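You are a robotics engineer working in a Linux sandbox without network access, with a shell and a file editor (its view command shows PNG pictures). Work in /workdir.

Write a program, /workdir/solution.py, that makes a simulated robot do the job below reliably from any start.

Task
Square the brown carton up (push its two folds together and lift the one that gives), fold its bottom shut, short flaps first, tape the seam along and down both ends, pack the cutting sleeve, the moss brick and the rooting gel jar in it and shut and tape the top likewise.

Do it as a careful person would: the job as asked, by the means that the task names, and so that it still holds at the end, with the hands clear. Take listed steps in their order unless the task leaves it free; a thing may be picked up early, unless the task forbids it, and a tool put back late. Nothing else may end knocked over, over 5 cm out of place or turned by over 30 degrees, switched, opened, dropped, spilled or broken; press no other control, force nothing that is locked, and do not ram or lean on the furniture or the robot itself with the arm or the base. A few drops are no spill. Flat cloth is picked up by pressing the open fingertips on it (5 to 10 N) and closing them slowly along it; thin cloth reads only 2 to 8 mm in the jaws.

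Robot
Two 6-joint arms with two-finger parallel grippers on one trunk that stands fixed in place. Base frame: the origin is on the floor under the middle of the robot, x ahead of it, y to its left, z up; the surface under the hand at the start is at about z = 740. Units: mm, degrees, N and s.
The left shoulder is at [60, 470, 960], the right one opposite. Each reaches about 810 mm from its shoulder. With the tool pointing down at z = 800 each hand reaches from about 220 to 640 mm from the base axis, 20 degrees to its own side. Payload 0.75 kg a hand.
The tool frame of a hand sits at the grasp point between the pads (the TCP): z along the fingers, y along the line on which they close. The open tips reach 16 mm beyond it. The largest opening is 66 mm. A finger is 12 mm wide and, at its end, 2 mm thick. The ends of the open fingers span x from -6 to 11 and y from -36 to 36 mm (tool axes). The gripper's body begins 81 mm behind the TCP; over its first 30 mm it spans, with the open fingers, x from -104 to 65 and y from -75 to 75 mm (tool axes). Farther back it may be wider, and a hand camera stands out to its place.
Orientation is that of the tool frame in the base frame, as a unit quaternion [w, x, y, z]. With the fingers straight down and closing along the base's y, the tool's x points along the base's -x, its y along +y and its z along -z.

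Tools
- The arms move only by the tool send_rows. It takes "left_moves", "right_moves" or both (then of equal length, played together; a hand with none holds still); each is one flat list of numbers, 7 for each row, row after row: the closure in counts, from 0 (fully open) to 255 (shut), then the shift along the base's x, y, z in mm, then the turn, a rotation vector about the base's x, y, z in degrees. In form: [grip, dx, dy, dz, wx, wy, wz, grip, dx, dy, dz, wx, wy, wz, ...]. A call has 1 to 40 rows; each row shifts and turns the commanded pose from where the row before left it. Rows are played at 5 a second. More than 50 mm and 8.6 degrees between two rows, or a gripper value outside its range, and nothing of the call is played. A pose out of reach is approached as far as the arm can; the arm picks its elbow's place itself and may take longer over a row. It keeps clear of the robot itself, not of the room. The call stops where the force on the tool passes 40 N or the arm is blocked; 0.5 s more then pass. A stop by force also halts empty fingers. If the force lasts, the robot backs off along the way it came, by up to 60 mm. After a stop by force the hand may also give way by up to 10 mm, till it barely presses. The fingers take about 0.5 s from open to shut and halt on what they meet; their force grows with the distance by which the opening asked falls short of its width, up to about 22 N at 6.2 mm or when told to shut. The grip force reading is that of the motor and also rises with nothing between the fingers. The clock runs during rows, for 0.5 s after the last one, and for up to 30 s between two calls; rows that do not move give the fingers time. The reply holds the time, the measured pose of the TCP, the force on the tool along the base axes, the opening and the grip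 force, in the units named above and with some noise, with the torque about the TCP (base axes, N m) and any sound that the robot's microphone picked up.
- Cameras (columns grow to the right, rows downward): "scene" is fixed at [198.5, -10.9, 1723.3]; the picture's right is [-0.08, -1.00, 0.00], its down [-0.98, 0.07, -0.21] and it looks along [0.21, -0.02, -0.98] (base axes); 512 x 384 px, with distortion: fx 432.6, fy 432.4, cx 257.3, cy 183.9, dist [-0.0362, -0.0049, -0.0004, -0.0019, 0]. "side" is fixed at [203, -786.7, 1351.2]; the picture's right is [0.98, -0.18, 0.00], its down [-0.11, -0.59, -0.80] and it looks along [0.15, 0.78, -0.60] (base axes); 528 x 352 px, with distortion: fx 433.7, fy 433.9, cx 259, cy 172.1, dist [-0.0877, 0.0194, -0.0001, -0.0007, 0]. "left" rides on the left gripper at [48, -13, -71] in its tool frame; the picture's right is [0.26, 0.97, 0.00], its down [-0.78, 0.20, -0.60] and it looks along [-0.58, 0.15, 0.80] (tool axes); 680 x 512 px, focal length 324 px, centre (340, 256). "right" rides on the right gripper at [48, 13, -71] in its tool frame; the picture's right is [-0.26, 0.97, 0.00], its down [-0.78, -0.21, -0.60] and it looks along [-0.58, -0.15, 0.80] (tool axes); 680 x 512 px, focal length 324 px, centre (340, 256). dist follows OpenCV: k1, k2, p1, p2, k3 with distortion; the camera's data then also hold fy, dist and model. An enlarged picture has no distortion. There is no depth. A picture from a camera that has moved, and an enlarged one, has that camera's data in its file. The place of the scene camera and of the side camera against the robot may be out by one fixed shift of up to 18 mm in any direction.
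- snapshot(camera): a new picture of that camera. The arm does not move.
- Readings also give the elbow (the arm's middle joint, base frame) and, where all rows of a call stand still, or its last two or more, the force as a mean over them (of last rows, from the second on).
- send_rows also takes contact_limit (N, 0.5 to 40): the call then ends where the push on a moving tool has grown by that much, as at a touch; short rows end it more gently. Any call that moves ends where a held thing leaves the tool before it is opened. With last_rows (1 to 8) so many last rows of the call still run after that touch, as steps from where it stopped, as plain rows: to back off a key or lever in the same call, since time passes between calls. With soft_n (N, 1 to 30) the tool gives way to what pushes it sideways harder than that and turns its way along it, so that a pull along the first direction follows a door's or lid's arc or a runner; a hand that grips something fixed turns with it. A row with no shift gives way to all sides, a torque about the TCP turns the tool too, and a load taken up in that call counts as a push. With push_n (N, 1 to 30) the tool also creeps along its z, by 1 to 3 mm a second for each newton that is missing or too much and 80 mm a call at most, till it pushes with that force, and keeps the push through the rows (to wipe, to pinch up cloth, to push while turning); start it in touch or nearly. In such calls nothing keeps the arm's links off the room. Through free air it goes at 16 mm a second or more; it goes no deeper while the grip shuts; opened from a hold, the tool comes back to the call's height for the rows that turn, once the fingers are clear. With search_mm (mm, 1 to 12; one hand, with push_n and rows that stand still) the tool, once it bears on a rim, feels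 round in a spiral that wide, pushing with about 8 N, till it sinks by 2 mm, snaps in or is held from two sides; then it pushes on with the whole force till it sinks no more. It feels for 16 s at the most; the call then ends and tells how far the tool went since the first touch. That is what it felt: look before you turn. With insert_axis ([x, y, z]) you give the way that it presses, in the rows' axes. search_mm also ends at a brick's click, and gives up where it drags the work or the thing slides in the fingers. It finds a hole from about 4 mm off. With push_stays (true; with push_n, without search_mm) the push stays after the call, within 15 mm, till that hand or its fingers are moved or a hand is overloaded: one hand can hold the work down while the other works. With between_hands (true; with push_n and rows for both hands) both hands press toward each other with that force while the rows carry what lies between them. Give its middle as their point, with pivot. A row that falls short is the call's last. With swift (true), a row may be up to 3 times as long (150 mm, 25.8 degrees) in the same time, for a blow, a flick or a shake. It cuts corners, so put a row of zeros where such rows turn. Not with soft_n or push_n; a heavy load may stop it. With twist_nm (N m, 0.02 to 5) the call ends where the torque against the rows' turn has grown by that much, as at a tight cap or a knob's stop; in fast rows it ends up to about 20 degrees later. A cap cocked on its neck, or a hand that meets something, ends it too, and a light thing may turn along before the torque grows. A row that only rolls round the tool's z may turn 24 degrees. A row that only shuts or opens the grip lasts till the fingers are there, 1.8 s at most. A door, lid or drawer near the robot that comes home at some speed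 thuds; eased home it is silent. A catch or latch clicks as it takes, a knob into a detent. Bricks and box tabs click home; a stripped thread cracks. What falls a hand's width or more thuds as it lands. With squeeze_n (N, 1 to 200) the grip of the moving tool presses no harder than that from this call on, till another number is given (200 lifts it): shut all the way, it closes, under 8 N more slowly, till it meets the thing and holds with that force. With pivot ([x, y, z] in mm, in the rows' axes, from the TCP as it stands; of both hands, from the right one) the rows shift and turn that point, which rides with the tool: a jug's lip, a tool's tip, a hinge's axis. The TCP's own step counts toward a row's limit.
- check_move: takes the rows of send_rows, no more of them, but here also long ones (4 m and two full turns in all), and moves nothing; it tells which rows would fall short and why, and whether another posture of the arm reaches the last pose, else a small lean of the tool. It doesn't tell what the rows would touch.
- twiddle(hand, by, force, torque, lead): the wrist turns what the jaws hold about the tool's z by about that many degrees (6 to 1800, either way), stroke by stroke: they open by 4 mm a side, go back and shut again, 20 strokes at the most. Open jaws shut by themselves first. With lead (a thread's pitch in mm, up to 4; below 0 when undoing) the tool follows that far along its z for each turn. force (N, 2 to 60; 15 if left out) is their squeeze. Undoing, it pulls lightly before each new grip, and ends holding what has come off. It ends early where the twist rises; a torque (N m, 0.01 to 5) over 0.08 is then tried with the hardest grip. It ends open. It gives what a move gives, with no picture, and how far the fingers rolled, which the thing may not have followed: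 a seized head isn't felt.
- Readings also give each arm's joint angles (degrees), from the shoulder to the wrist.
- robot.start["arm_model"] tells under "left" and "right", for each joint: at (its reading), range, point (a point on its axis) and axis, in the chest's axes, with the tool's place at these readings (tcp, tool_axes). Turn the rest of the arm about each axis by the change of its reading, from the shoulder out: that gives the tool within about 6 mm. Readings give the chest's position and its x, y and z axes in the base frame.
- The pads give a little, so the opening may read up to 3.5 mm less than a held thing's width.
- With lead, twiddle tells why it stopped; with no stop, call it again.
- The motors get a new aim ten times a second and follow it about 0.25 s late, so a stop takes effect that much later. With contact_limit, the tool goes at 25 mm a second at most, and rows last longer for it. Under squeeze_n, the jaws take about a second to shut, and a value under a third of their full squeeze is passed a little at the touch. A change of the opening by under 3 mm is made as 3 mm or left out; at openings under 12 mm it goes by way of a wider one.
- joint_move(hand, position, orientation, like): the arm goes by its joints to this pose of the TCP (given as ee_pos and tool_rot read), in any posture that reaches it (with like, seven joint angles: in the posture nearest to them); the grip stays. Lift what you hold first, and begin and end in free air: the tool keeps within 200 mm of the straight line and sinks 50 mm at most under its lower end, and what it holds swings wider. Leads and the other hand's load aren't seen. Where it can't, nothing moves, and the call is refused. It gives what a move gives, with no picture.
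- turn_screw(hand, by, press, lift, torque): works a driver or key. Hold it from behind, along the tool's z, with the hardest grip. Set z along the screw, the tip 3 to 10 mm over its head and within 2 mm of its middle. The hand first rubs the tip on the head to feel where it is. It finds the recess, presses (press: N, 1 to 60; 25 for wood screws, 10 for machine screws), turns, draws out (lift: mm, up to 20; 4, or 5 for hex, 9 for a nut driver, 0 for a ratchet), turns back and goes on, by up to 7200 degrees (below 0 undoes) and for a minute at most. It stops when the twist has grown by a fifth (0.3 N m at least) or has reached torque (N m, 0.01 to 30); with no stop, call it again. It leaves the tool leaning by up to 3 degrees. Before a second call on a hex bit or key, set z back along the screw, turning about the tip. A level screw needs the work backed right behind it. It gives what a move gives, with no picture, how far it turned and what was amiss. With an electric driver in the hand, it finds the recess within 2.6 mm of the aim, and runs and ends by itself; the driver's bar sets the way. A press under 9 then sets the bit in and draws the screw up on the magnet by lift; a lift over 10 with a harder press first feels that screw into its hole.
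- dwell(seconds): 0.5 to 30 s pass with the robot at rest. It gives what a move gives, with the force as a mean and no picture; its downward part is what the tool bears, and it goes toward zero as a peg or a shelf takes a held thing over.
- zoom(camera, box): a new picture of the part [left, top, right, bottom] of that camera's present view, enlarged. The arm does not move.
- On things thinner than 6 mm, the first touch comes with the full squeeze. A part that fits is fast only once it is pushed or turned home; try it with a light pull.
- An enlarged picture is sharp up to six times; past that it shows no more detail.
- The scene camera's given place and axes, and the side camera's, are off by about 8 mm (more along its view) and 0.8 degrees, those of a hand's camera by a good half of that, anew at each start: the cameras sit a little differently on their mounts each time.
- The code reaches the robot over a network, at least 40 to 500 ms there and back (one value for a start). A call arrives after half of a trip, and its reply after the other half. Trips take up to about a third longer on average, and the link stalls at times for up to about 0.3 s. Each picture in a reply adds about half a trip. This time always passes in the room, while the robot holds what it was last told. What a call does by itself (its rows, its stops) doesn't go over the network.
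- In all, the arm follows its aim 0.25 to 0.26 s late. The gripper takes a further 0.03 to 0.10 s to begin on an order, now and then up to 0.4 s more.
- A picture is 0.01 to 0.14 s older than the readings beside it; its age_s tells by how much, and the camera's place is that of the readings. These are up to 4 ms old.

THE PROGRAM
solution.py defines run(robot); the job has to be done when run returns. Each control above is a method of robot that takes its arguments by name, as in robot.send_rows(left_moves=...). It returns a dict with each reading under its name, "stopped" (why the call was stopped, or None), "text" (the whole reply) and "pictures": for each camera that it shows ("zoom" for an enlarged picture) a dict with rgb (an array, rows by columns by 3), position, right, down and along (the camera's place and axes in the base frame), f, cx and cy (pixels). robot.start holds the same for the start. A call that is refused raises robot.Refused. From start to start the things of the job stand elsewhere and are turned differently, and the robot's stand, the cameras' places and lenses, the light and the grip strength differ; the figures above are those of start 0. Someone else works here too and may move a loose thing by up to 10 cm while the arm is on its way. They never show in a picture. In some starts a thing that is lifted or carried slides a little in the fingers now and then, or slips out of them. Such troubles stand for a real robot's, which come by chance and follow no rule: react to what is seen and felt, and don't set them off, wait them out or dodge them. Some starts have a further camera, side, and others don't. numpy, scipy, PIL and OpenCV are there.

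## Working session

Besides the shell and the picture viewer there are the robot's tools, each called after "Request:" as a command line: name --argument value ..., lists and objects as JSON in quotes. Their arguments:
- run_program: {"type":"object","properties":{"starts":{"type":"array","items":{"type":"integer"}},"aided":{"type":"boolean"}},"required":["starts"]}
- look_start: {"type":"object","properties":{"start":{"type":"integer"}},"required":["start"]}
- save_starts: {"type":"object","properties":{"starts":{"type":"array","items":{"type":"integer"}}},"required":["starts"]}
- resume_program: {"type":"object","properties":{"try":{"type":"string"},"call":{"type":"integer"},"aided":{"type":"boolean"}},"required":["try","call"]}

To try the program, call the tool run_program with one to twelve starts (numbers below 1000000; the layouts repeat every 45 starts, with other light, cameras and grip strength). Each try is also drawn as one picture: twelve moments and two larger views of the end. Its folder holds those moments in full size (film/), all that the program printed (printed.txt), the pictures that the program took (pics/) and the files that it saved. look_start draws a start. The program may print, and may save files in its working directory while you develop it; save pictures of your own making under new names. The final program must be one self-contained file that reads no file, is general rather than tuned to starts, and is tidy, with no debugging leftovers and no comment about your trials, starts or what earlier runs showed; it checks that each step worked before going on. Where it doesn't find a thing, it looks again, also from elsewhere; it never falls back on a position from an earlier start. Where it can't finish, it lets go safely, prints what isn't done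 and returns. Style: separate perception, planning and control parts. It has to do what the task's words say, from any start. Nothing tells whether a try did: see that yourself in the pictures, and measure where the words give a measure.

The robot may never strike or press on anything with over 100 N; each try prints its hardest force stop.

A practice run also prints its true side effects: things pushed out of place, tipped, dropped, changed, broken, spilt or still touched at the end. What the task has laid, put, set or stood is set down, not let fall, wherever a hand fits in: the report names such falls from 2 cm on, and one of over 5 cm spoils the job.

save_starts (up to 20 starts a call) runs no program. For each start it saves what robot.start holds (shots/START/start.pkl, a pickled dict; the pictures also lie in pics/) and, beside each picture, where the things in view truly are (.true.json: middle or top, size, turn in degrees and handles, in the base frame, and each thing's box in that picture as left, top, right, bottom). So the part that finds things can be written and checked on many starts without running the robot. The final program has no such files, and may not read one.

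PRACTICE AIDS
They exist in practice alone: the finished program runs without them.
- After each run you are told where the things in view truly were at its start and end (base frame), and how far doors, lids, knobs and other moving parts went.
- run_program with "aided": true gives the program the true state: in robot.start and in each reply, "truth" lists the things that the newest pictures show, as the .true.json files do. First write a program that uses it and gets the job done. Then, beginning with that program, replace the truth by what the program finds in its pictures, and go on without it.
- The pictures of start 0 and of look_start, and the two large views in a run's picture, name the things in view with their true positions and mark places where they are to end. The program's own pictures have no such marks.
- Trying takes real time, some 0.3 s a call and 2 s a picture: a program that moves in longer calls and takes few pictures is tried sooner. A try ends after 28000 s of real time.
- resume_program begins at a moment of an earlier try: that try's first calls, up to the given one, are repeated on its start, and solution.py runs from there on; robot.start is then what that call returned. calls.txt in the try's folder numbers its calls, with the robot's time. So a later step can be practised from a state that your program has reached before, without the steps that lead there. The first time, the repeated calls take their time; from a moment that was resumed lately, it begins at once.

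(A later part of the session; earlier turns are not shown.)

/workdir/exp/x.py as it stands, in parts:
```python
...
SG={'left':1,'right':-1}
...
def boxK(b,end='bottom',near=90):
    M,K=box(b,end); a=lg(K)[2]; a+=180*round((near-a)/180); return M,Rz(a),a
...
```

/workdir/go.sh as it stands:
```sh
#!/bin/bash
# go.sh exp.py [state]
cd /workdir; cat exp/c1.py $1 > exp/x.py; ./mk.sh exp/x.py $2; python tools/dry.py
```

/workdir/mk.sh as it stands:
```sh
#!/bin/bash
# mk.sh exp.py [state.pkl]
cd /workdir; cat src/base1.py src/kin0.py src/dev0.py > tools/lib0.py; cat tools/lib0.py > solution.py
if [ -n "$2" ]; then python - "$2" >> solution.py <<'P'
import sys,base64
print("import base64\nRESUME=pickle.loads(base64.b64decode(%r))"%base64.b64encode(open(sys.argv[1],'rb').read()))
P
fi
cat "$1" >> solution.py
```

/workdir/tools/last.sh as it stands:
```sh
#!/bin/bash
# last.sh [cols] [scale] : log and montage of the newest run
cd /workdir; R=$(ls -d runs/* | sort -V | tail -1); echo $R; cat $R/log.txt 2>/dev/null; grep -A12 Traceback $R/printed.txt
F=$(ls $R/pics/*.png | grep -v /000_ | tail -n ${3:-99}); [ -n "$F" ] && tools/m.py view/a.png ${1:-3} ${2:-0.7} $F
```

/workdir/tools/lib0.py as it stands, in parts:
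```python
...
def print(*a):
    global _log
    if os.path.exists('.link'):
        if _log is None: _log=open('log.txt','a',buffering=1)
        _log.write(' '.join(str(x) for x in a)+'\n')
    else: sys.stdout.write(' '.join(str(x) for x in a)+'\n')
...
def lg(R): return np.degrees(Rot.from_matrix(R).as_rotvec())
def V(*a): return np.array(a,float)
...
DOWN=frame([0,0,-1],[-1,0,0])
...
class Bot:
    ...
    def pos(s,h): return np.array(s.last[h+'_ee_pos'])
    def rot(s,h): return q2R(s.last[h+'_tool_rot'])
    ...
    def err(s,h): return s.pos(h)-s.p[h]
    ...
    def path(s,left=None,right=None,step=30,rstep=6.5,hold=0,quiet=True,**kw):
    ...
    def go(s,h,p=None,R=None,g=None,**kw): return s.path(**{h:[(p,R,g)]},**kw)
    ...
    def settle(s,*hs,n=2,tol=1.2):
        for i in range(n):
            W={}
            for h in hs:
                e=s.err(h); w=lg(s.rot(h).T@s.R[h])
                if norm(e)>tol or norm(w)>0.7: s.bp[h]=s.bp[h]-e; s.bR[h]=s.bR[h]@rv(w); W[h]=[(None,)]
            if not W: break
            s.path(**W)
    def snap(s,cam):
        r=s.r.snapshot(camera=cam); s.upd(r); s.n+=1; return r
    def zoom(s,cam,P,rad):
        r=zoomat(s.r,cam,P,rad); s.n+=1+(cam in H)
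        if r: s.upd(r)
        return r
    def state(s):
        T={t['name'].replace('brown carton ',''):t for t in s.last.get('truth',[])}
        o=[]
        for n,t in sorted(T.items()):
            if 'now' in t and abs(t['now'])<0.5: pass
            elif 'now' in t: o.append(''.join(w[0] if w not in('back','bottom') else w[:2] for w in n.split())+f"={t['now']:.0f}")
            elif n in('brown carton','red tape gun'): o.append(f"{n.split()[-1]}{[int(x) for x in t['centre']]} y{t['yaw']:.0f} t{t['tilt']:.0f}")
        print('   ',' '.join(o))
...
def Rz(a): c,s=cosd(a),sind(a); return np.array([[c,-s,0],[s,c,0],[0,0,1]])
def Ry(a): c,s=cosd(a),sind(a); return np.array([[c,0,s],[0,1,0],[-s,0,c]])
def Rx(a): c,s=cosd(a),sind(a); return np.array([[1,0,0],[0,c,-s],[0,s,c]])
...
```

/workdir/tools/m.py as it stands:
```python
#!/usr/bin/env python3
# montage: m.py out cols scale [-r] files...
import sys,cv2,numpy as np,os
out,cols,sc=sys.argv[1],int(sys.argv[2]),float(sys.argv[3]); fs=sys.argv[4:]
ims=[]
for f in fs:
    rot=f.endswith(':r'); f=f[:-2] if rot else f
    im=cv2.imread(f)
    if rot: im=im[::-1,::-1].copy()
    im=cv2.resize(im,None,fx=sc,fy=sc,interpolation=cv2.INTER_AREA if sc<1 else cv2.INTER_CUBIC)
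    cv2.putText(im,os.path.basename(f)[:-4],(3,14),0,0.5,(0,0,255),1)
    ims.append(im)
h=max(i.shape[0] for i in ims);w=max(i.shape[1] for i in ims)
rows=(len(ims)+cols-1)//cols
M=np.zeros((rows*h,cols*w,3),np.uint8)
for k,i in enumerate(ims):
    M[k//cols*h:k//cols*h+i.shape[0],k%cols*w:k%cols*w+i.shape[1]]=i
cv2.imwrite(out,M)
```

```bash
cd /workdir; tools/last.sh 3 0.7 | cut -c1-230
```

```text
runs/056_start43
    babof=90 batf=2 baw=92 carton[441, -52, 866] y90 t90 fbof=90 lbof=92 lw=88 rbof=99 rw=88
40 [-0.1  0.2  0.5] 65.5 ([90.3, 90.5, 92.3, 98.9], [441.0, -52.0, 866.0], 90.0)
25 [-0.4  0.9  0.6] 58.5 ([90.3, 90.5, 92.3, 98.9], [441.0, -52.0, 866.0], 90.0)
10 [-1.   0.8  0.6] 50.4 ([90.3, 90.5, 92.3, 98.9], [441.0, -52.0, 866.0], 90.0)
-5 [ 0.5 -1.   9.4] 42.2 ([90.3, 90.5, 92.3, 98.9], [442.0, -53.0, 866.0], 90.0)
-15 [ 3.2 -2.1 18.8] 42.1 ([90.3, 90.5, 92.3, 98.9], [445.0, -55.0, 866.0], 90.0)
  roller [ 614.4 -618.1  773.8] xg [ 45.  -2. -89.] tilt 63 beta 118.1 in tool [-102.   -35.7  205.6]
  roller [ 575.6 -576.5  869.8] xg [ 44.  -1. -90.] tilt 64 beta 117.9 in tool [-101.3  -34.2  206.2]
  roller [ 580.8 -530.5  865.7] xg [ 44.   1. -90.] tilt 64 beta 88.4 in tool [  9.  -32.  235.3]
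  roller [ 500.  -531.5  850.3] xg [ 11.   1. -99.] tilt 84 beta 89.1 in tool [  6.8 -31.3 233.8]
5 30 22 roller [ 9.6 -3.3 34.7] lean 23 err [ 1.4 -0.5  4.1] L [-2.4 -3.2 18.6] w 21.8 box [0. 0. 0.] [90.4, 90.4]
SOUND heard: rip
5 3 22 roller [ 9.9 -3.1 13.8] lean 23 err [ 0.5  2.1 10.1] L [-2.4 -3.2 18.6] w 21.8 box [0. 0. 0.] [90.4, 90.4]
SOUND heard: rip, rip, rip
-100 3 22 roller [-87.9  -0.   13.9] lean 24 err [3.1 2.4 9. ] L [-2.4 -3.3 18.6] w 21.8 box [0. 0. 0.] [90.4, 90.4]
SOUND heard: rip
-122 3 22 roller [-115.1   -0.7   10.7] lean 23 err [0.9 1.3 6.7] L [-2.4 -3.3 18.6] w 21.8 box [0. 0. 0.] [90.4, 90.4]
-135 10 30 roller [-130.2   -0.3   10.4] lean 31 err [ 0.4 -2.5 -0.7] L [-2.4 -3.3 18.6] w 21.8 box [0. 0. 0.] [90.4, 90.4]
-138 0 60 roller [-134.9    4.3    7.1] lean 61 err [-0.5  2.   2. ] L [-2.5 -3.3 18.6] w 21.8 box [0. 0. 0.] [90.4, 90.4]
-138 -15 96 roller [-135.9   -0.5   -7.3] lean 96 err [1.8 2.5 2.7] L [-2.5 -3.3 18.6] w 22.1 box [0. 0. 0.] [90.4, 90.4]
-138 -15 96 roller [-137.1   -0.2   -8.9] lean 97 err [1.3 2.6 2.6] L [-2.5 -3.3 18.6] w 22.1 box [0. 0. 0.] [90.4, 90.4]
SOUND heard: rip
-115 -15 96 roller [-126.6   -3.   -10.9] lean 97 err [-7.1  0.4  2.7] L [ 0.6 -7.7 18.4] w 22.1 box [ 3.5 -4.5  2. ] [90.4, 90.4]
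-115 -5 96 roller [-126.3   -3.1   -9.7] lean 95 err [-6.3  0.2  2.1] L [ 0.8 -7.9 18.4] w 22.5 box [ 4.  -4.5  2. ] [90.4, 90.4]
-115 6 96 roller [-125.7   -4.2   -7.5] lean 93 err [-5.   1.   0.7] L [ 0.8 -7.9 18.5] w 22.9 box [ 4.  -4.5  2. ] [90.4, 90.4]
-138 6 96 roller [-138.5   -2.4   -2.2] lean 93 err [1.6 2.2 3.1] L [-2.7 -3.2 18.5] w 22.9 box [0. 0. 0.] [90.4, 90.4]
-138 -15 96 roller [-138.6   -4.9  -23.5] lean 93 err [1.1 1.8 3.2] L [-2.8 -3.2 18.5] w 22.9 box [0. 0. 0.] [90.4, 90.4]
SOUND heard: rip
-115 -15 96 roller [-126.6   -5.6  -25.2] lean 93 err [-6.7  0.6  1.9] L [-0.5 -6.2 18.5] w 22.9 box [ 2. -3.  1.] [90.4, 90.4]
SOUND heard: rip
-115 -30 92 roller [-126.2   -6.9  -39.6] lean 89 err [-5.6 -0.1  1.7] L [-0.2 -6.7 18.5] w 22.9 box [ 2.5 -2.5  1. ] [90.4, 90.4]
-115 -45 88 roller [-125.8   -6.4  -53.4] lean 86 err [-5.2  0.4  1.5] L [-0.6 -6.1 18.5] w 22.9 box [ 2.5 -2.   1. ] [90.4, 90.4]
-140 -45 88 roller [-142.8   -2.3  -53.8] lean 85 err [1.3 2.5 2.7] L [-2.1 -3.9 18.6] w 22.9 box [1.  0.5 0. ] [90.4, 90.4]
-170 -30 88 roller [-172.7   -0.6  -41.7] lean 85 err [ 1.9  3.4 -0.2] L [-2.1 -3.9 18.6] w 22.9 box [1.  0.5 0. ] [90.4, 90.4]
-200 -30 88 roller [-202.8   -3.3  -38.8] lean 85 err [1.1 2.  2.6] L [-2.1 -3.9 18.6] w 22.9 box [1.  0.5 0. ] [90.4, 90.4]
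SOUND heard: snap
-230 -30 88 roller [-233.5   -3.1  -40.3] lean 85 err [0.8 2.3 3. ] L [-2.1 -3.9 18.6] w 22.9 box [1.  0.5 0. ] [90.4, 90.3]
  roller [ 535.1 -525.6  855.4] xg [ 23.   3. -97.] tilt 77 beta 75.4 in tool [ 59.9 -28.4 229.8]
  roller [ 607.8 -615.2  769. ] xg [100.  -2.  -2.] tilt 2 beta 178.1 in tool [-217.8  -35.8   17.9]
[298] r want [ 392.7 -578.7  780. ] err [-2.6  0.8  5.2] rot [ 0.8 -0.6  0.5] F [-6.5  1.8  2.6] w 21.8
    babof=90 baw=92 carton[445, -55, 866] y89 t90 fbof=90 ftf=3 lbof=92 lw=88 gun[467, -564, 769] y-1 t0 rbof=99 rw=88
    babof=90 batf=1 baw=92 carton[443, -45, 866] y91 t90 fbof=90 ftf=1 lbof=92 lw=88 rbof=99 rw=88
== saved taped call 303
clamp [445.0, -42.0, 866.0] 92.0 90 [291.0, -42.0, 866.0] err [ 4.   9.5 -4.3] [ 4.1 -8.7 -3.5] F [-6.  16.7  5.1] [ -5.8 -15.8   5.4] [ 93.3  40.2 -41.2] [ 85.7  48.1 -46.9]
up [449.0, -57.0, 893.0] 91.0 90 [295.0, -54.0, 893.0] err [ 8.7 10.2 -3.3] [ 5.2 -4.4 -1.2] F [-5.3 13.3  2.9] [ 1.1 -8.3  2.5] [119.9  74.2 -64.7] [105.   83.7 -68.7]
30 [434.0, -57.0, 862.0] 90.0 61 [300.0, -55.0, 938.0] err [ 8.4  9.2 -1.7] [ 4.7 -5.  -1.1] F [-2.6 11.5  2.1] [ 2.1 -8.5  1.5] [120.1  74.8 -35.1] [104.9  84.1 -39. ]
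60 [405.0, -56.0, 842.0] 88.0 31 [326.0, -56.0, 974.0] err [ 8.2  8.6 -1.5] [ 4.2 -5.4 -1.4] F [ 4.8  7.7 -2.2] [-1.4 -8.3  0.6] [120.4  74.8  -5. ] [104.7  84.2  -8.9]
90 [369.0, -55.0, 838.0] 87.0 2 [366.0, -57.0, 991.0] err [ 6.4  8.3 -3.3] [ 4.5 -5.4 -1.1] F [ 3.   8.4 -4.6] [ 1.8 -9.9  1.7] [120.8  74.6  24.6] [104.9  84.3  21.1]
120 [336.0, -54.0, 852.0] 85.0 29 [410.0, -59.0, 986.0] err [ 5.9  8.3 -4.5] [ 3.7 -5.4 -0.6] F [ 3.7  8.  -7.9] [ -2.2 -10.5   2.5] [120.8  74.2  54.5] [104.7  84.5  51.2]
150 [316.0, -53.0, 880.0] 85.0 59 [447.0, -61.0, 960.0] err [ 5.8  8.2 -4. ] [ 5.1 -5.8 -0.8] F [ 4.1  7.7 -7.5] [ -3.2 -11.1   3.7] [120.8  74.1  84.3] [104.9  84.5  80.9]
180 [312.0, -53.0, 916.0] 85.0 89 [465.0, -62.0, 919.0] err [ 5.1  8.3 -3.5] [ 5.6 -6.2 -0.9] F [ 1.  10.6 -5.3] [ -0.5 -11.3   2.1] [120.4  73.8 114.8] [105.   84.4 111.1]
low [283.0, -56.0, 792.0] 87.0 90 [437.0, -58.0, 792.0] err [ 3.9  8.1 -1.4] [ 2.6 -5.7 -2.9] F [-0.7  9.5 -3.7] [ -1.6 -10.1  -3.8] [ 98.6  43.8 135.2] [ 90.3  54.  126.9]
[317] l want [370.   59.4 829. ] err [10.3  9.4 14.9] rot [-1.2 -0.6  1.5] F [-3.   4.3  3.7] w 0.0
[317] r want [ 370.  -179.4  829. ] err [ 8.8 -8.  14.6] rot [ 1.2 -1.2 -1.2] F [-1.9 -2.1  2.3] w 0.0
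STOPPED stopped in row 5 (right hand): the force on the tool passed its limit at 40 N (the readings are from after the stop); the commanded pose is now the measured one
down [288.0, -56.0, 792.0] 88.0 90 [442.0, -58.0, 792.0] err [0. 0. 0.] [0. 0. 0.] F [-3.   4.3  3.7] [-1.9 -2.1  2.3] [101.9  45.2 130.6] [ 92.9  55.1 121.9]
off [288.0, -56.0, 792.0] 88.0 90 [442.0, -58.0, 792.0] err [ 0.3 -1.8 12.1] [-0.3  6.4 11.8] F [-7.7  7.2 -4.5] [-6.9 -4.8 -4.2] [ 0.7 94.7 44.3] [ 0.1 88.6 32.8]
    babof=90 baw=92 carton[288, -56, 792] y88 t90 fbof=90 ftf=1 lbof=90 ltf=1 lw=88 gun[467, -564, 769] y-1 t0 rbof=95 rtf=2 rw=88
== saved flipped call 322
```

View /workdir/view/a.png

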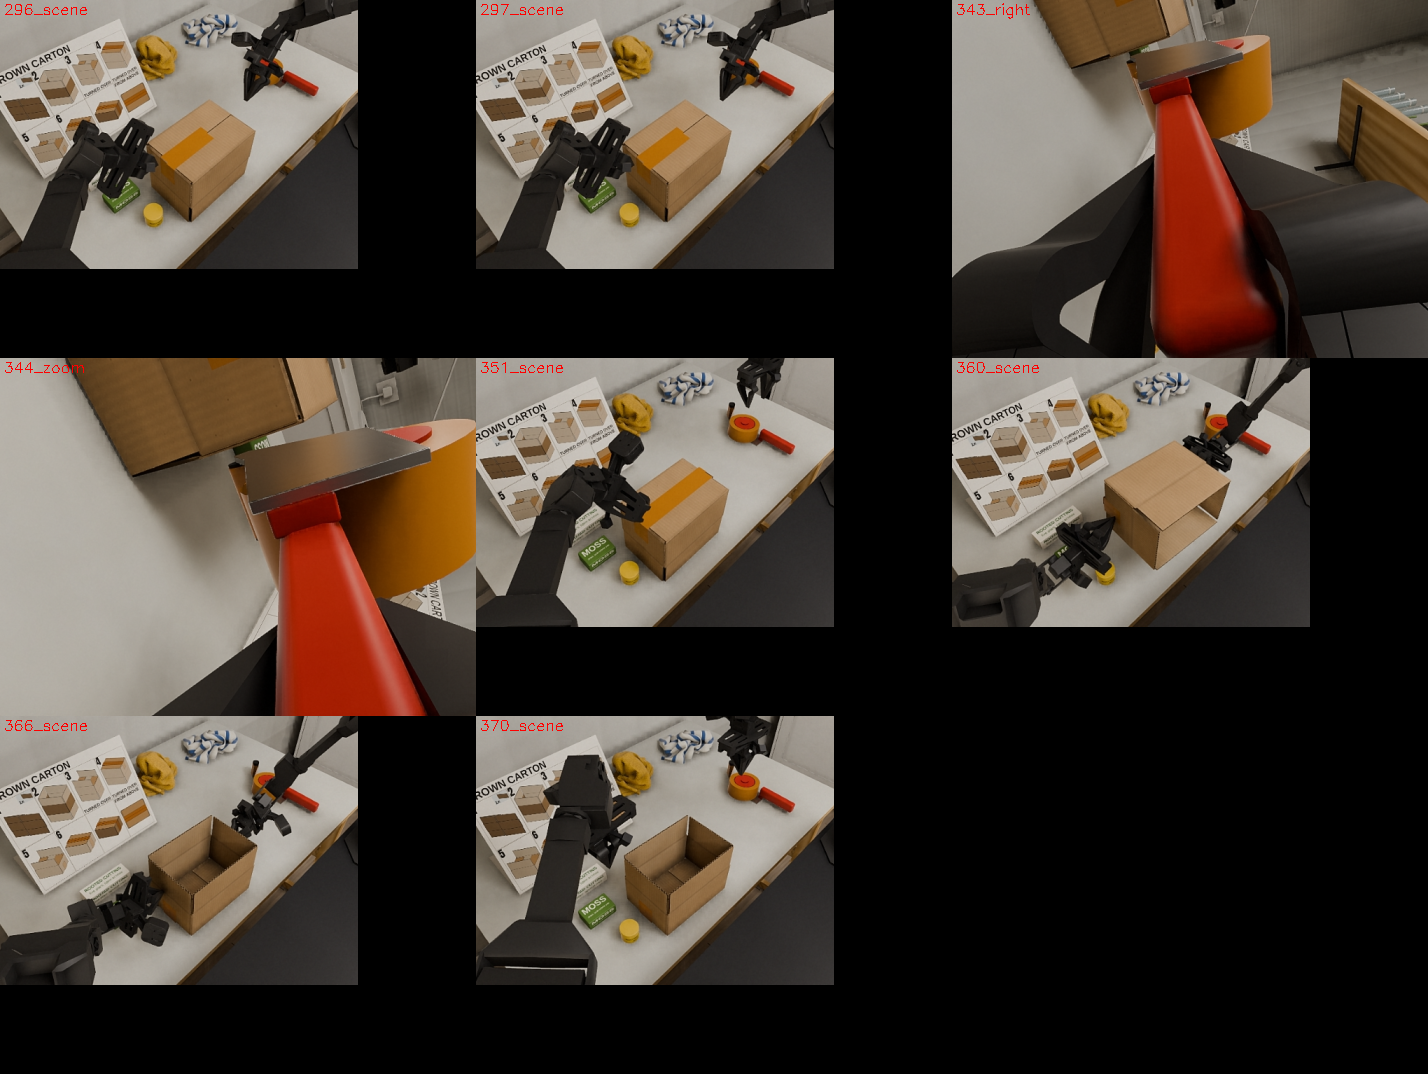

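```bash
cd /workdir
cat > exp/e37.py <<'E'
def run(robot):
    b=Bot(robot); b.snap('scene'); b.state()
    def test(phi,rho,z,yaw=0,g=255,pre=8):
        M,K,a=boxK(b); A=Rz(a-90)
        def pose(h,out,up=0):
            sg=SG[h]; R=A@Rz(yaw*sg)@Rx(sg*phi)@Ry(-rho)@Rx(-90*sg)@DOWN; return (M+A@V(0,sg*(113.5+out),z+up)-R@V(0,0,16),R,g)
        b.path(**{h:[pose(h,30,10),pose(h,15)] for h in H}); b.settle(*H,n=1)
        b.path(**{h:[pose(h,-pre)] for h in H},step=7)
        b.path(**{h:[pose(h,-pre,12),pose(h,-pre,24)] for h in H},step=9); b.snap('scene') if 0 else 0
        print(phi,rho,z,yaw,g,'rise',[b.truth[w+' wall']['centre'][2]-866 for w in ('left','right','back')],'err',*[b.err(h) for h in H],b.truth['brown carton']['centre'])
        b.path(**{h:[pose(h,-pre,3),pose(h,20,3),pose(h,30,10)] for h in H},step=10)
    M,K,a=boxK(b)
    b.path(**{h:[(M+V(0,SG[h]*200,90),Rx(-40*SG[h])@DOWN,255)] for h in H})
    for phi in (60,50,40,30,20,10): test(phi,0,-45)
    for yaw in (-20,-10,10,20): test(10,0,-45,yaw)
    for phi in (50,35,20): test(phi,0,-80)
    for phi in (10,30,60): test(phi,90,-45)
    for phi in (10,30,50): test(phi,0,-45,g=0) if phi<20 else 0
E
./go.sh exp/e37.py runs/056_start43/st_taped.pkl | tail -5
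```

```text
dry ok
```

Request:
resume_program --try "056_start43" --call 303 --aided true

```text
start 43: the program ran to its end; ended at 775 s after 86 calls; force stops 0; side effects: none; picture: runs/057_start43/film.png
truly, at the start (base frame, mm): brown carton middle [430.0, -145.0, 742.0], turned -90.0 degrees; cutting sleeve middle [560.0, 120.0, 759.0], turned -90.0 degrees; brown carton inside top [385.0, -145.0, 818.0], turned -90.0 degrees; moss brick middle [460.0, 120.0, 756.0], turned -90.0 degrees; rooting gel jar middle [360.0, 120.0, 760.0], turned -90.0 degrees; brown carton front bottom flap middle [341.0, -145.0, 742.0], turned to 0.0 degrees (shut 90.0, open 0.0); brown carton left bottom flap middle [345.0, -110.0, 748.0], turned to 0.0 degrees (shut 90.0, open 0.0); brown carton back bottom flap middle [341.0, -295.0, 751.0], turned to 0.0 degrees (shut 90.0, open 0.0); brown carton left wall middle [430.0, -110.0, 748.0], turned to 2.0 degrees (shut 90.0, open 0.0); brown carton back wall middle [430.0, -295.0, 751.0], turned to 178.0 degrees (shut 90.0, open 0.0); brown carton front top flap middle [519.0, -145.0, 742.0], turned to 0.0 degrees (shut 90.0, open 0.0); brown carton left top flap middle [515.0, -110.0, 748.0], turned to 0.0 degrees (shut 90.0, open 0.0); brown carton back top flap middle [519.0, -295.0, 751.0], turned to 0.0 degrees (shut 90.0, open 0.0); red tape gun middle [470.0, -560.0, 769.0], turned 0.0 degrees
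truly, at the end (base frame, mm): brown carton middle [476.0, -33.0, 866.0], turned 95.0 degrees; cutting sleeve middle [560.0, 120.0, 759.0], turned -90.0 degrees; brown carton inside top [400.0, -39.0, 911.0], turned 95.0 degrees; moss brick middle [465.0, 140.0, 756.0], turned -91.0 degrees; rooting gel jar middle [360.0, 120.0, 760.0], turned -90.0 degrees; brown carton left wall middle [408.0, -149.0, 866.0], turned to 88.2 degrees (shut 90.0, open 0.0); brown carton right wall middle [390.0, 74.0, 866.0], turned to 88.2 degrees (shut 90.0, open 0.0); brown carton left bottom flap middle [406.0, -111.0, 913.0], turned to 89.9 degrees (shut 90.0, open 0.0); brown carton right bottom flap middle [392.0, 37.0, 908.0], turned to 98.3 degrees (shut 90.0, open 0.0); brown carton left top flap middle [408.0, -149.0, 782.0], turned to 0.1 degrees (shut 90.0, open 0.0); brown carton right top flap middle [390.0, 74.0, 782.0], turned to -0.0 degrees (shut 90.0, open 0.0); brown carton front bottom flap middle [438.0, -36.0, 917.0], turned to 90.2 degrees (shut 90.0, open 0.0); brown carton back bottom flap middle [361.0, -38.0, 917.0], turned to 90.2 degrees (shut 90.0, open 0.0); brown carton back wall middle [323.0, -41.0, 866.0], turned to 91.8 degrees (shut 90.0, open 0.0); brown carton front top flap middle [475.0, -33.0, 778.0], turned to 1.4 degrees (shut 90.0, open 0.0); brown carton back top flap middle [322.0, -41.0, 778.0], turned to -0.1 degrees (shut 90.0, open 0.0)
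truly, parts that move: brown carton front bottom flap turns from 90 (shut) to 0 (open) degrees: 0 at the start, 0 to 90.4 on the way, 90.2 at the end; brown carton left bottom flap turns from 90 (shut) to 0 (open) degrees: 0 at the start, 0 to 92.3 on the way, 89.9 at the end; brown carton back bottom flap turns from 90 (shut) to 0 (open) degrees: 0 at the start, 0 to 90.5 on the way, 90.2 at the end; brown carton left wall turns from 90 (shut) to 0 (open) degrees: 2 at the start, 2 to 88.4 on the way, 88.2 at the end; brown carton back wall turns from 90 (shut) to 0 (open) degrees: 178 at the start, 91.6 to 178 on the way, 91.8 at the end; brown carton front top flap turns from 90 (shut) to 0 (open) degrees: 0 at the start, 0 to 6.2 on the way, 1.4 at the end; brown carton left top flap turns from 90 (shut) to 0 (open) degrees: 0 at the start, 0 to 0.1 on the way, 0.1 at the end; brown carton back top flap turns from 90 (shut) to 0 (open) degrees: 0 at the start, -3.7 to 1.5 on the way, -0.1 at the end
```

```bash
cd /workdir; cat $(ls -d runs/* | sort -V | tail -1)/log.txt | cut -c1-230
```

```text
    babof=90 batf=1 baw=92 carton[443, -45, 866] y91 t90 fbof=90 ftf=1 lbof=92 lw=88 rbof=99 rw=88
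60 0 -45 0 255 rise [16.0, 18.0, 18.0] err [ 7.5  9.3 -6.2] [ 4.2 -9.7 -8.1] [448.0, -48.0, 883.0]
50 0 -45 0 255 rise [15.0, 20.0, 18.0] err [ 5.6  9.3 -5.6] [ 3.6 -9.9 -9.7] [450.0, -49.0, 883.0]
40 0 -45 0 255 rise [18.0, 21.0, 20.0] err [ 7.8  9.7 -7.5] [ 4.5 -8.9 -8.2] [450.0, -48.0, 885.0]
30 0 -45 0 255 rise [0.0, 0.0, 0.0] err [ 7.8  8.8 -5.4] [ 4.6 -8.9 -5.7] [448.0, -46.0, 866.0]
20 0 -45 0 255 rise [0.0, 0.0, 0.0] err [ 7.   8.2 -3.9] [ 6.4 -8.1 -4.7] [448.0, -42.0, 866.0]
10 0 -45 0 255 rise [19.0, 21.0, 20.0] err [ 8.5  6.8 -2.7] [ 7.3 -8.9 -5.6] [456.0, -42.0, 886.0]
10 0 -45 -20 255 rise [18.0, 21.0, 19.0] err [ 6.4  7.8 -4.8] [ 4.4 -8.9 -6.4] [456.0, -42.0, 886.0]
10 0 -45 -10 255 rise [19.0, 22.0, 21.0] err [ 7.4  6.5 -3.7] [ 2.8 -8.9 -6.2] [462.0, -42.0, 887.0]
10 0 -45 10 255 rise [20.0, 20.0, 20.0] err [ 9.3  8.1 -5. ] [ 5.2 -9.7 -6.1] [469.0, -40.0, 886.0]
10 0 -45 20 255 rise [19.0, 20.0, 19.0] err [11.7 10.1 -6.5] [ 9.1 -9.9 -5.3] [473.0, -37.0, 886.0]
50 0 -80 0 255 rise [15.0, 20.0, 18.0] err [ 6.1  8.5 -7.3] [  3.6 -10.4  -9.8] [469.0, -41.0, 883.0]
35 0 -80 0 255 rise [20.0, 22.0, 21.0] err [ 6.4  8.3 -7.4] [ 5.5 -9.6 -8.2] [468.0, -37.0, 887.0]
20 0 -80 0 255 rise [0.0, 0.0, 0.0] err [ 5.7  7.7 -4.9] [ 7.2 -8.5 -5.6] [467.0, -33.0, 866.0]
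10 90 -45 0 255 rise [20.0, 21.0, 20.0] err [ 6.6  6.3 -4.4] [ 7.3 -8.4 -4.2] [473.0, -32.0, 887.0]
30 90 -45 0 255 rise [0.0, 0.0, 0.0] err [ 5.6  8.7 -6.9] [ 4.3 -9.1 -7.2] [472.0, -32.0, 866.0]
60 90 -45 0 255 rise [0.0, 1.0, 1.0] err [ 3.9  9.3 -4.9] [  5.5 -11.4  -6.3] [472.0, -33.0, 867.0]
10 0 -45 0 0 rise [21.0, 21.0, 21.0] err [11.7 10.8 -4.3] [ 11.1 -15.1  -5.2] [485.0, -33.0, 887.0]
```

```bash
cd /workdir
cat > exp/e38.py <<'E'
def run(robot):
    b=Bot(robot)
    b.go('left',[330,400,1020],DOWN)
    def shot(p,R,g,cam):
        b.go('right',p,R,g,hold=2); b.settle('right',n=1); r=b.zoom(cam,b.pos('right')-R[:,2]*75,150); print(b.pos('right'),lg(b.rot('right')))
    c=robot.start['pictures']['side']['position']
    p=V(400,-200,1050)
    for R,g in ((Rx(-30)@DOWN,0),(Rx(-30)@Rz(90)@DOWN,0),(Rx(-30)@Rz(90)@DOWN,80)): shot(p,R,g,'side')
    for R,g in ((Ry(-90)@DOWN,0),(Rx(90)@Ry(-90)@DOWN,0),(Ry(-60)@DOWN,0)): shot(V(480,-150,1080),R,g,'scene')
    b.path(right=[([400,-150,1050],Rx(90)@DOWN,0)],left=[([400,100,1050],Rx(-90)@DOWN,0)],hold=2); b.snap('left'); b.snap('right')
E
./go.sh exp/e38.py | tail -5
```

```text
  File "<string>", line 117, in go
  File "<string>", line 82, in path
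  File "<string>", line 65, in aim
RuntimeError: limit right [ 480. -150. 1080.] [  55.5   14.3  107.  -109.7   61.   177.9]
```

```bash
cd /workdir; sed -i 's/(Rx(90)@Ry(-90)@DOWN,0),(Ry(-60)@DOWN,0))/(Rx(-90)@Ry(-90)@DOWN,0),(Ry(-60)@DOWN,0))/' exp/e38.py; ./go.sh exp/e38.py | tail -5
```

```text
dry ok
```

Request:
run_program --starts '[0]' --aided true

```text
start 0: the program ran to its end; ended at 36 s after 21 calls; force stops 0; side effects: none; picture: runs/058_start0/film.png
truly, at the start (base frame, mm): brown carton middle [382.0, -121.0, 742.0], turned -109.0 degrees; cutting sleeve middle [512.0, 123.0, 759.0], turned -100.0 degrees; brown carton inside top [340.0, -106.0, 818.0], turned -109.0 degrees; moss brick middle [394.0, 121.0, 756.0], turned -95.0 degrees; rooting gel jar middle [319.0, 129.0, 760.0], turned -95.0 degrees; brown carton back wall middle [334.0, -263.0, 751.0], turned to 178.0 degrees (shut 90.0, open 0.0); brown carton back top flap middle [419.0, -291.0, 751.0], turned to 0.0 degrees (shut 90.0, open 0.0); brown carton left wall middle [393.0, -87.0, 748.0], turned to 2.0 degrees (shut 90.0, open 0.0); brown carton back bottom flap middle [250.0, -234.0, 751.0], turned to 0.0 degrees (shut 90.0, open 0.0); brown carton right wall middle [323.0, -296.0, 744.0], turned to 2.0 degrees (shut 90.0, open 0.0); brown carton front top flap middle [466.0, -149.0, 742.0], turned to 0.0 degrees (shut 90.0, open 0.0); brown carton left top flap middle [474.0, -114.0, 748.0], turned to 0.0 degrees (shut 90.0, open 0.0); brown carton front bottom flap middle [298.0, -92.0, 742.0], turned to 0.0 degrees (shut 90.0, open 0.0); brown carton right top flap middle [404.0, -323.0, 744.0], turned to -0.0 degrees (shut 90.0, open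 0.0); brown carton left bottom flap middle [313.0, -60.0, 748.0], turned to 0.0 degrees (shut 90.0, open 0.0); brown carton right bottom flap middle [243.0, -269.0, 744.0], turned to -0.0 degrees (shut 90.0, open 0.0)
truly, at the end (base frame, mm): brown carton middle [382.0, -121.0, 742.0], turned -109.0 degrees; cutting sleeve middle [512.0, 123.0, 759.0], turned -100.0 degrees; brown carton inside top [340.0, -106.0, 818.0], turned -109.0 degrees; moss brick middle [394.0, 121.0, 756.0], turned -95.0 degrees; rooting gel jar middle [319.0, 129.0, 760.0], turned -95.0 degrees; brown carton left wall middle [393.0, -87.0, 748.0], turned to 2.0 degrees (shut 90.0, open 0.0); brown carton left top flap middle [474.0, -114.0, 748.0], turned to 0.0 degrees (shut 90.0, open 0.0); brown carton front top flap middle [466.0, -149.0, 742.0], turned to 0.0 degrees (shut 90.0, open 0.0); brown carton back wall middle [334.0, -263.0, 751.0], turned to 178.0 degrees (shut 90.0, open 0.0); brown carton left bottom flap middle [313.0, -60.0, 748.0], turned to 0.0 degrees (shut 90.0, open 0.0); brown carton back top flap middle [419.0, -291.0, 751.0], turned to 0.0 degrees (shut 90.0, open 0.0); brown carton front bottom flap middle [298.0, -92.0, 742.0], turned to 0.0 degrees (shut 90.0, open 0.0); brown carton back bottom flap middle [250.0, -234.0, 751.0], turned to 0.0 degrees (shut 90.0, open 0.0); brown carton right wall middle [323.0, -296.0, 744.0], turned to 2.0 degrees (shut 90.0, open 0.0); brown carton right top flap middle [404.0, -323.0, 744.0], turned to -0.0 degrees (shut 90.0, open 0.0); brown carton right bottom flap middle [243.0, -269.0, 744.0], turned to -0.0 degrees (shut 90.0, open 0.0)
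truly, parts that move: brown carton back wall turns from 90 (shut) to 0 (open) degrees: 178 at the start, 178 to 178 on the way, 178 at the end; brown carton back top flap turns from 90 (shut) to 0 (open) degrees: 0 at the start, 0 to 0 on the way, 0 at the end; brown carton left wall turns from 90 (shut) to 0 (open) degrees: 2 at the start, 2 to 2 on the way, 2 at the end; brown carton back bottom flap turns from 90 (shut) to 0 (open) degrees: 0 at the start, 0 to 0 on the way, 0 at the end; brown carton right wall turns from 90 (shut) to 0 (open) degrees: 2 at the start, 2 to 2 on the way, 2 at the end; brown carton front top flap turns from 90 (shut) to 0 (open) degrees: 0 at the start, 0 to 0 on the way, 0 at the end; brown carton left top flap turns from 90 (shut) to 0 (open) degrees: 0 at the start, 0 to 0 on the way, 0 at the end; brown carton front bottom flap turns from 90 (shut) to 0 (open) degrees: 0 at the start, 0 to 0 on the way, 0 at the end
```

```bash
cd /workdir; tools/last.sh 3 0.9 | cut -c1-230
```

```text
runs/058_start0
[ 400.3 -199.8 1049.4] [ -0.2 173.6 -47. ]
[ 399.6 -202.4 1050.1] [ 110.2 -110.    29.8]
[ 399.4 -199.6 1051. ] [ 110.  -110.4   29.2]
[ 480.1 -149.3 1078.3] [ 0.  90.1  0. ]
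[ 479.2 -149.4 1082.2] [-69.3  68.9 -69.4]
[ 480.2 -148.9 1079.9] [ -0.1 119.9  -0.4]
```

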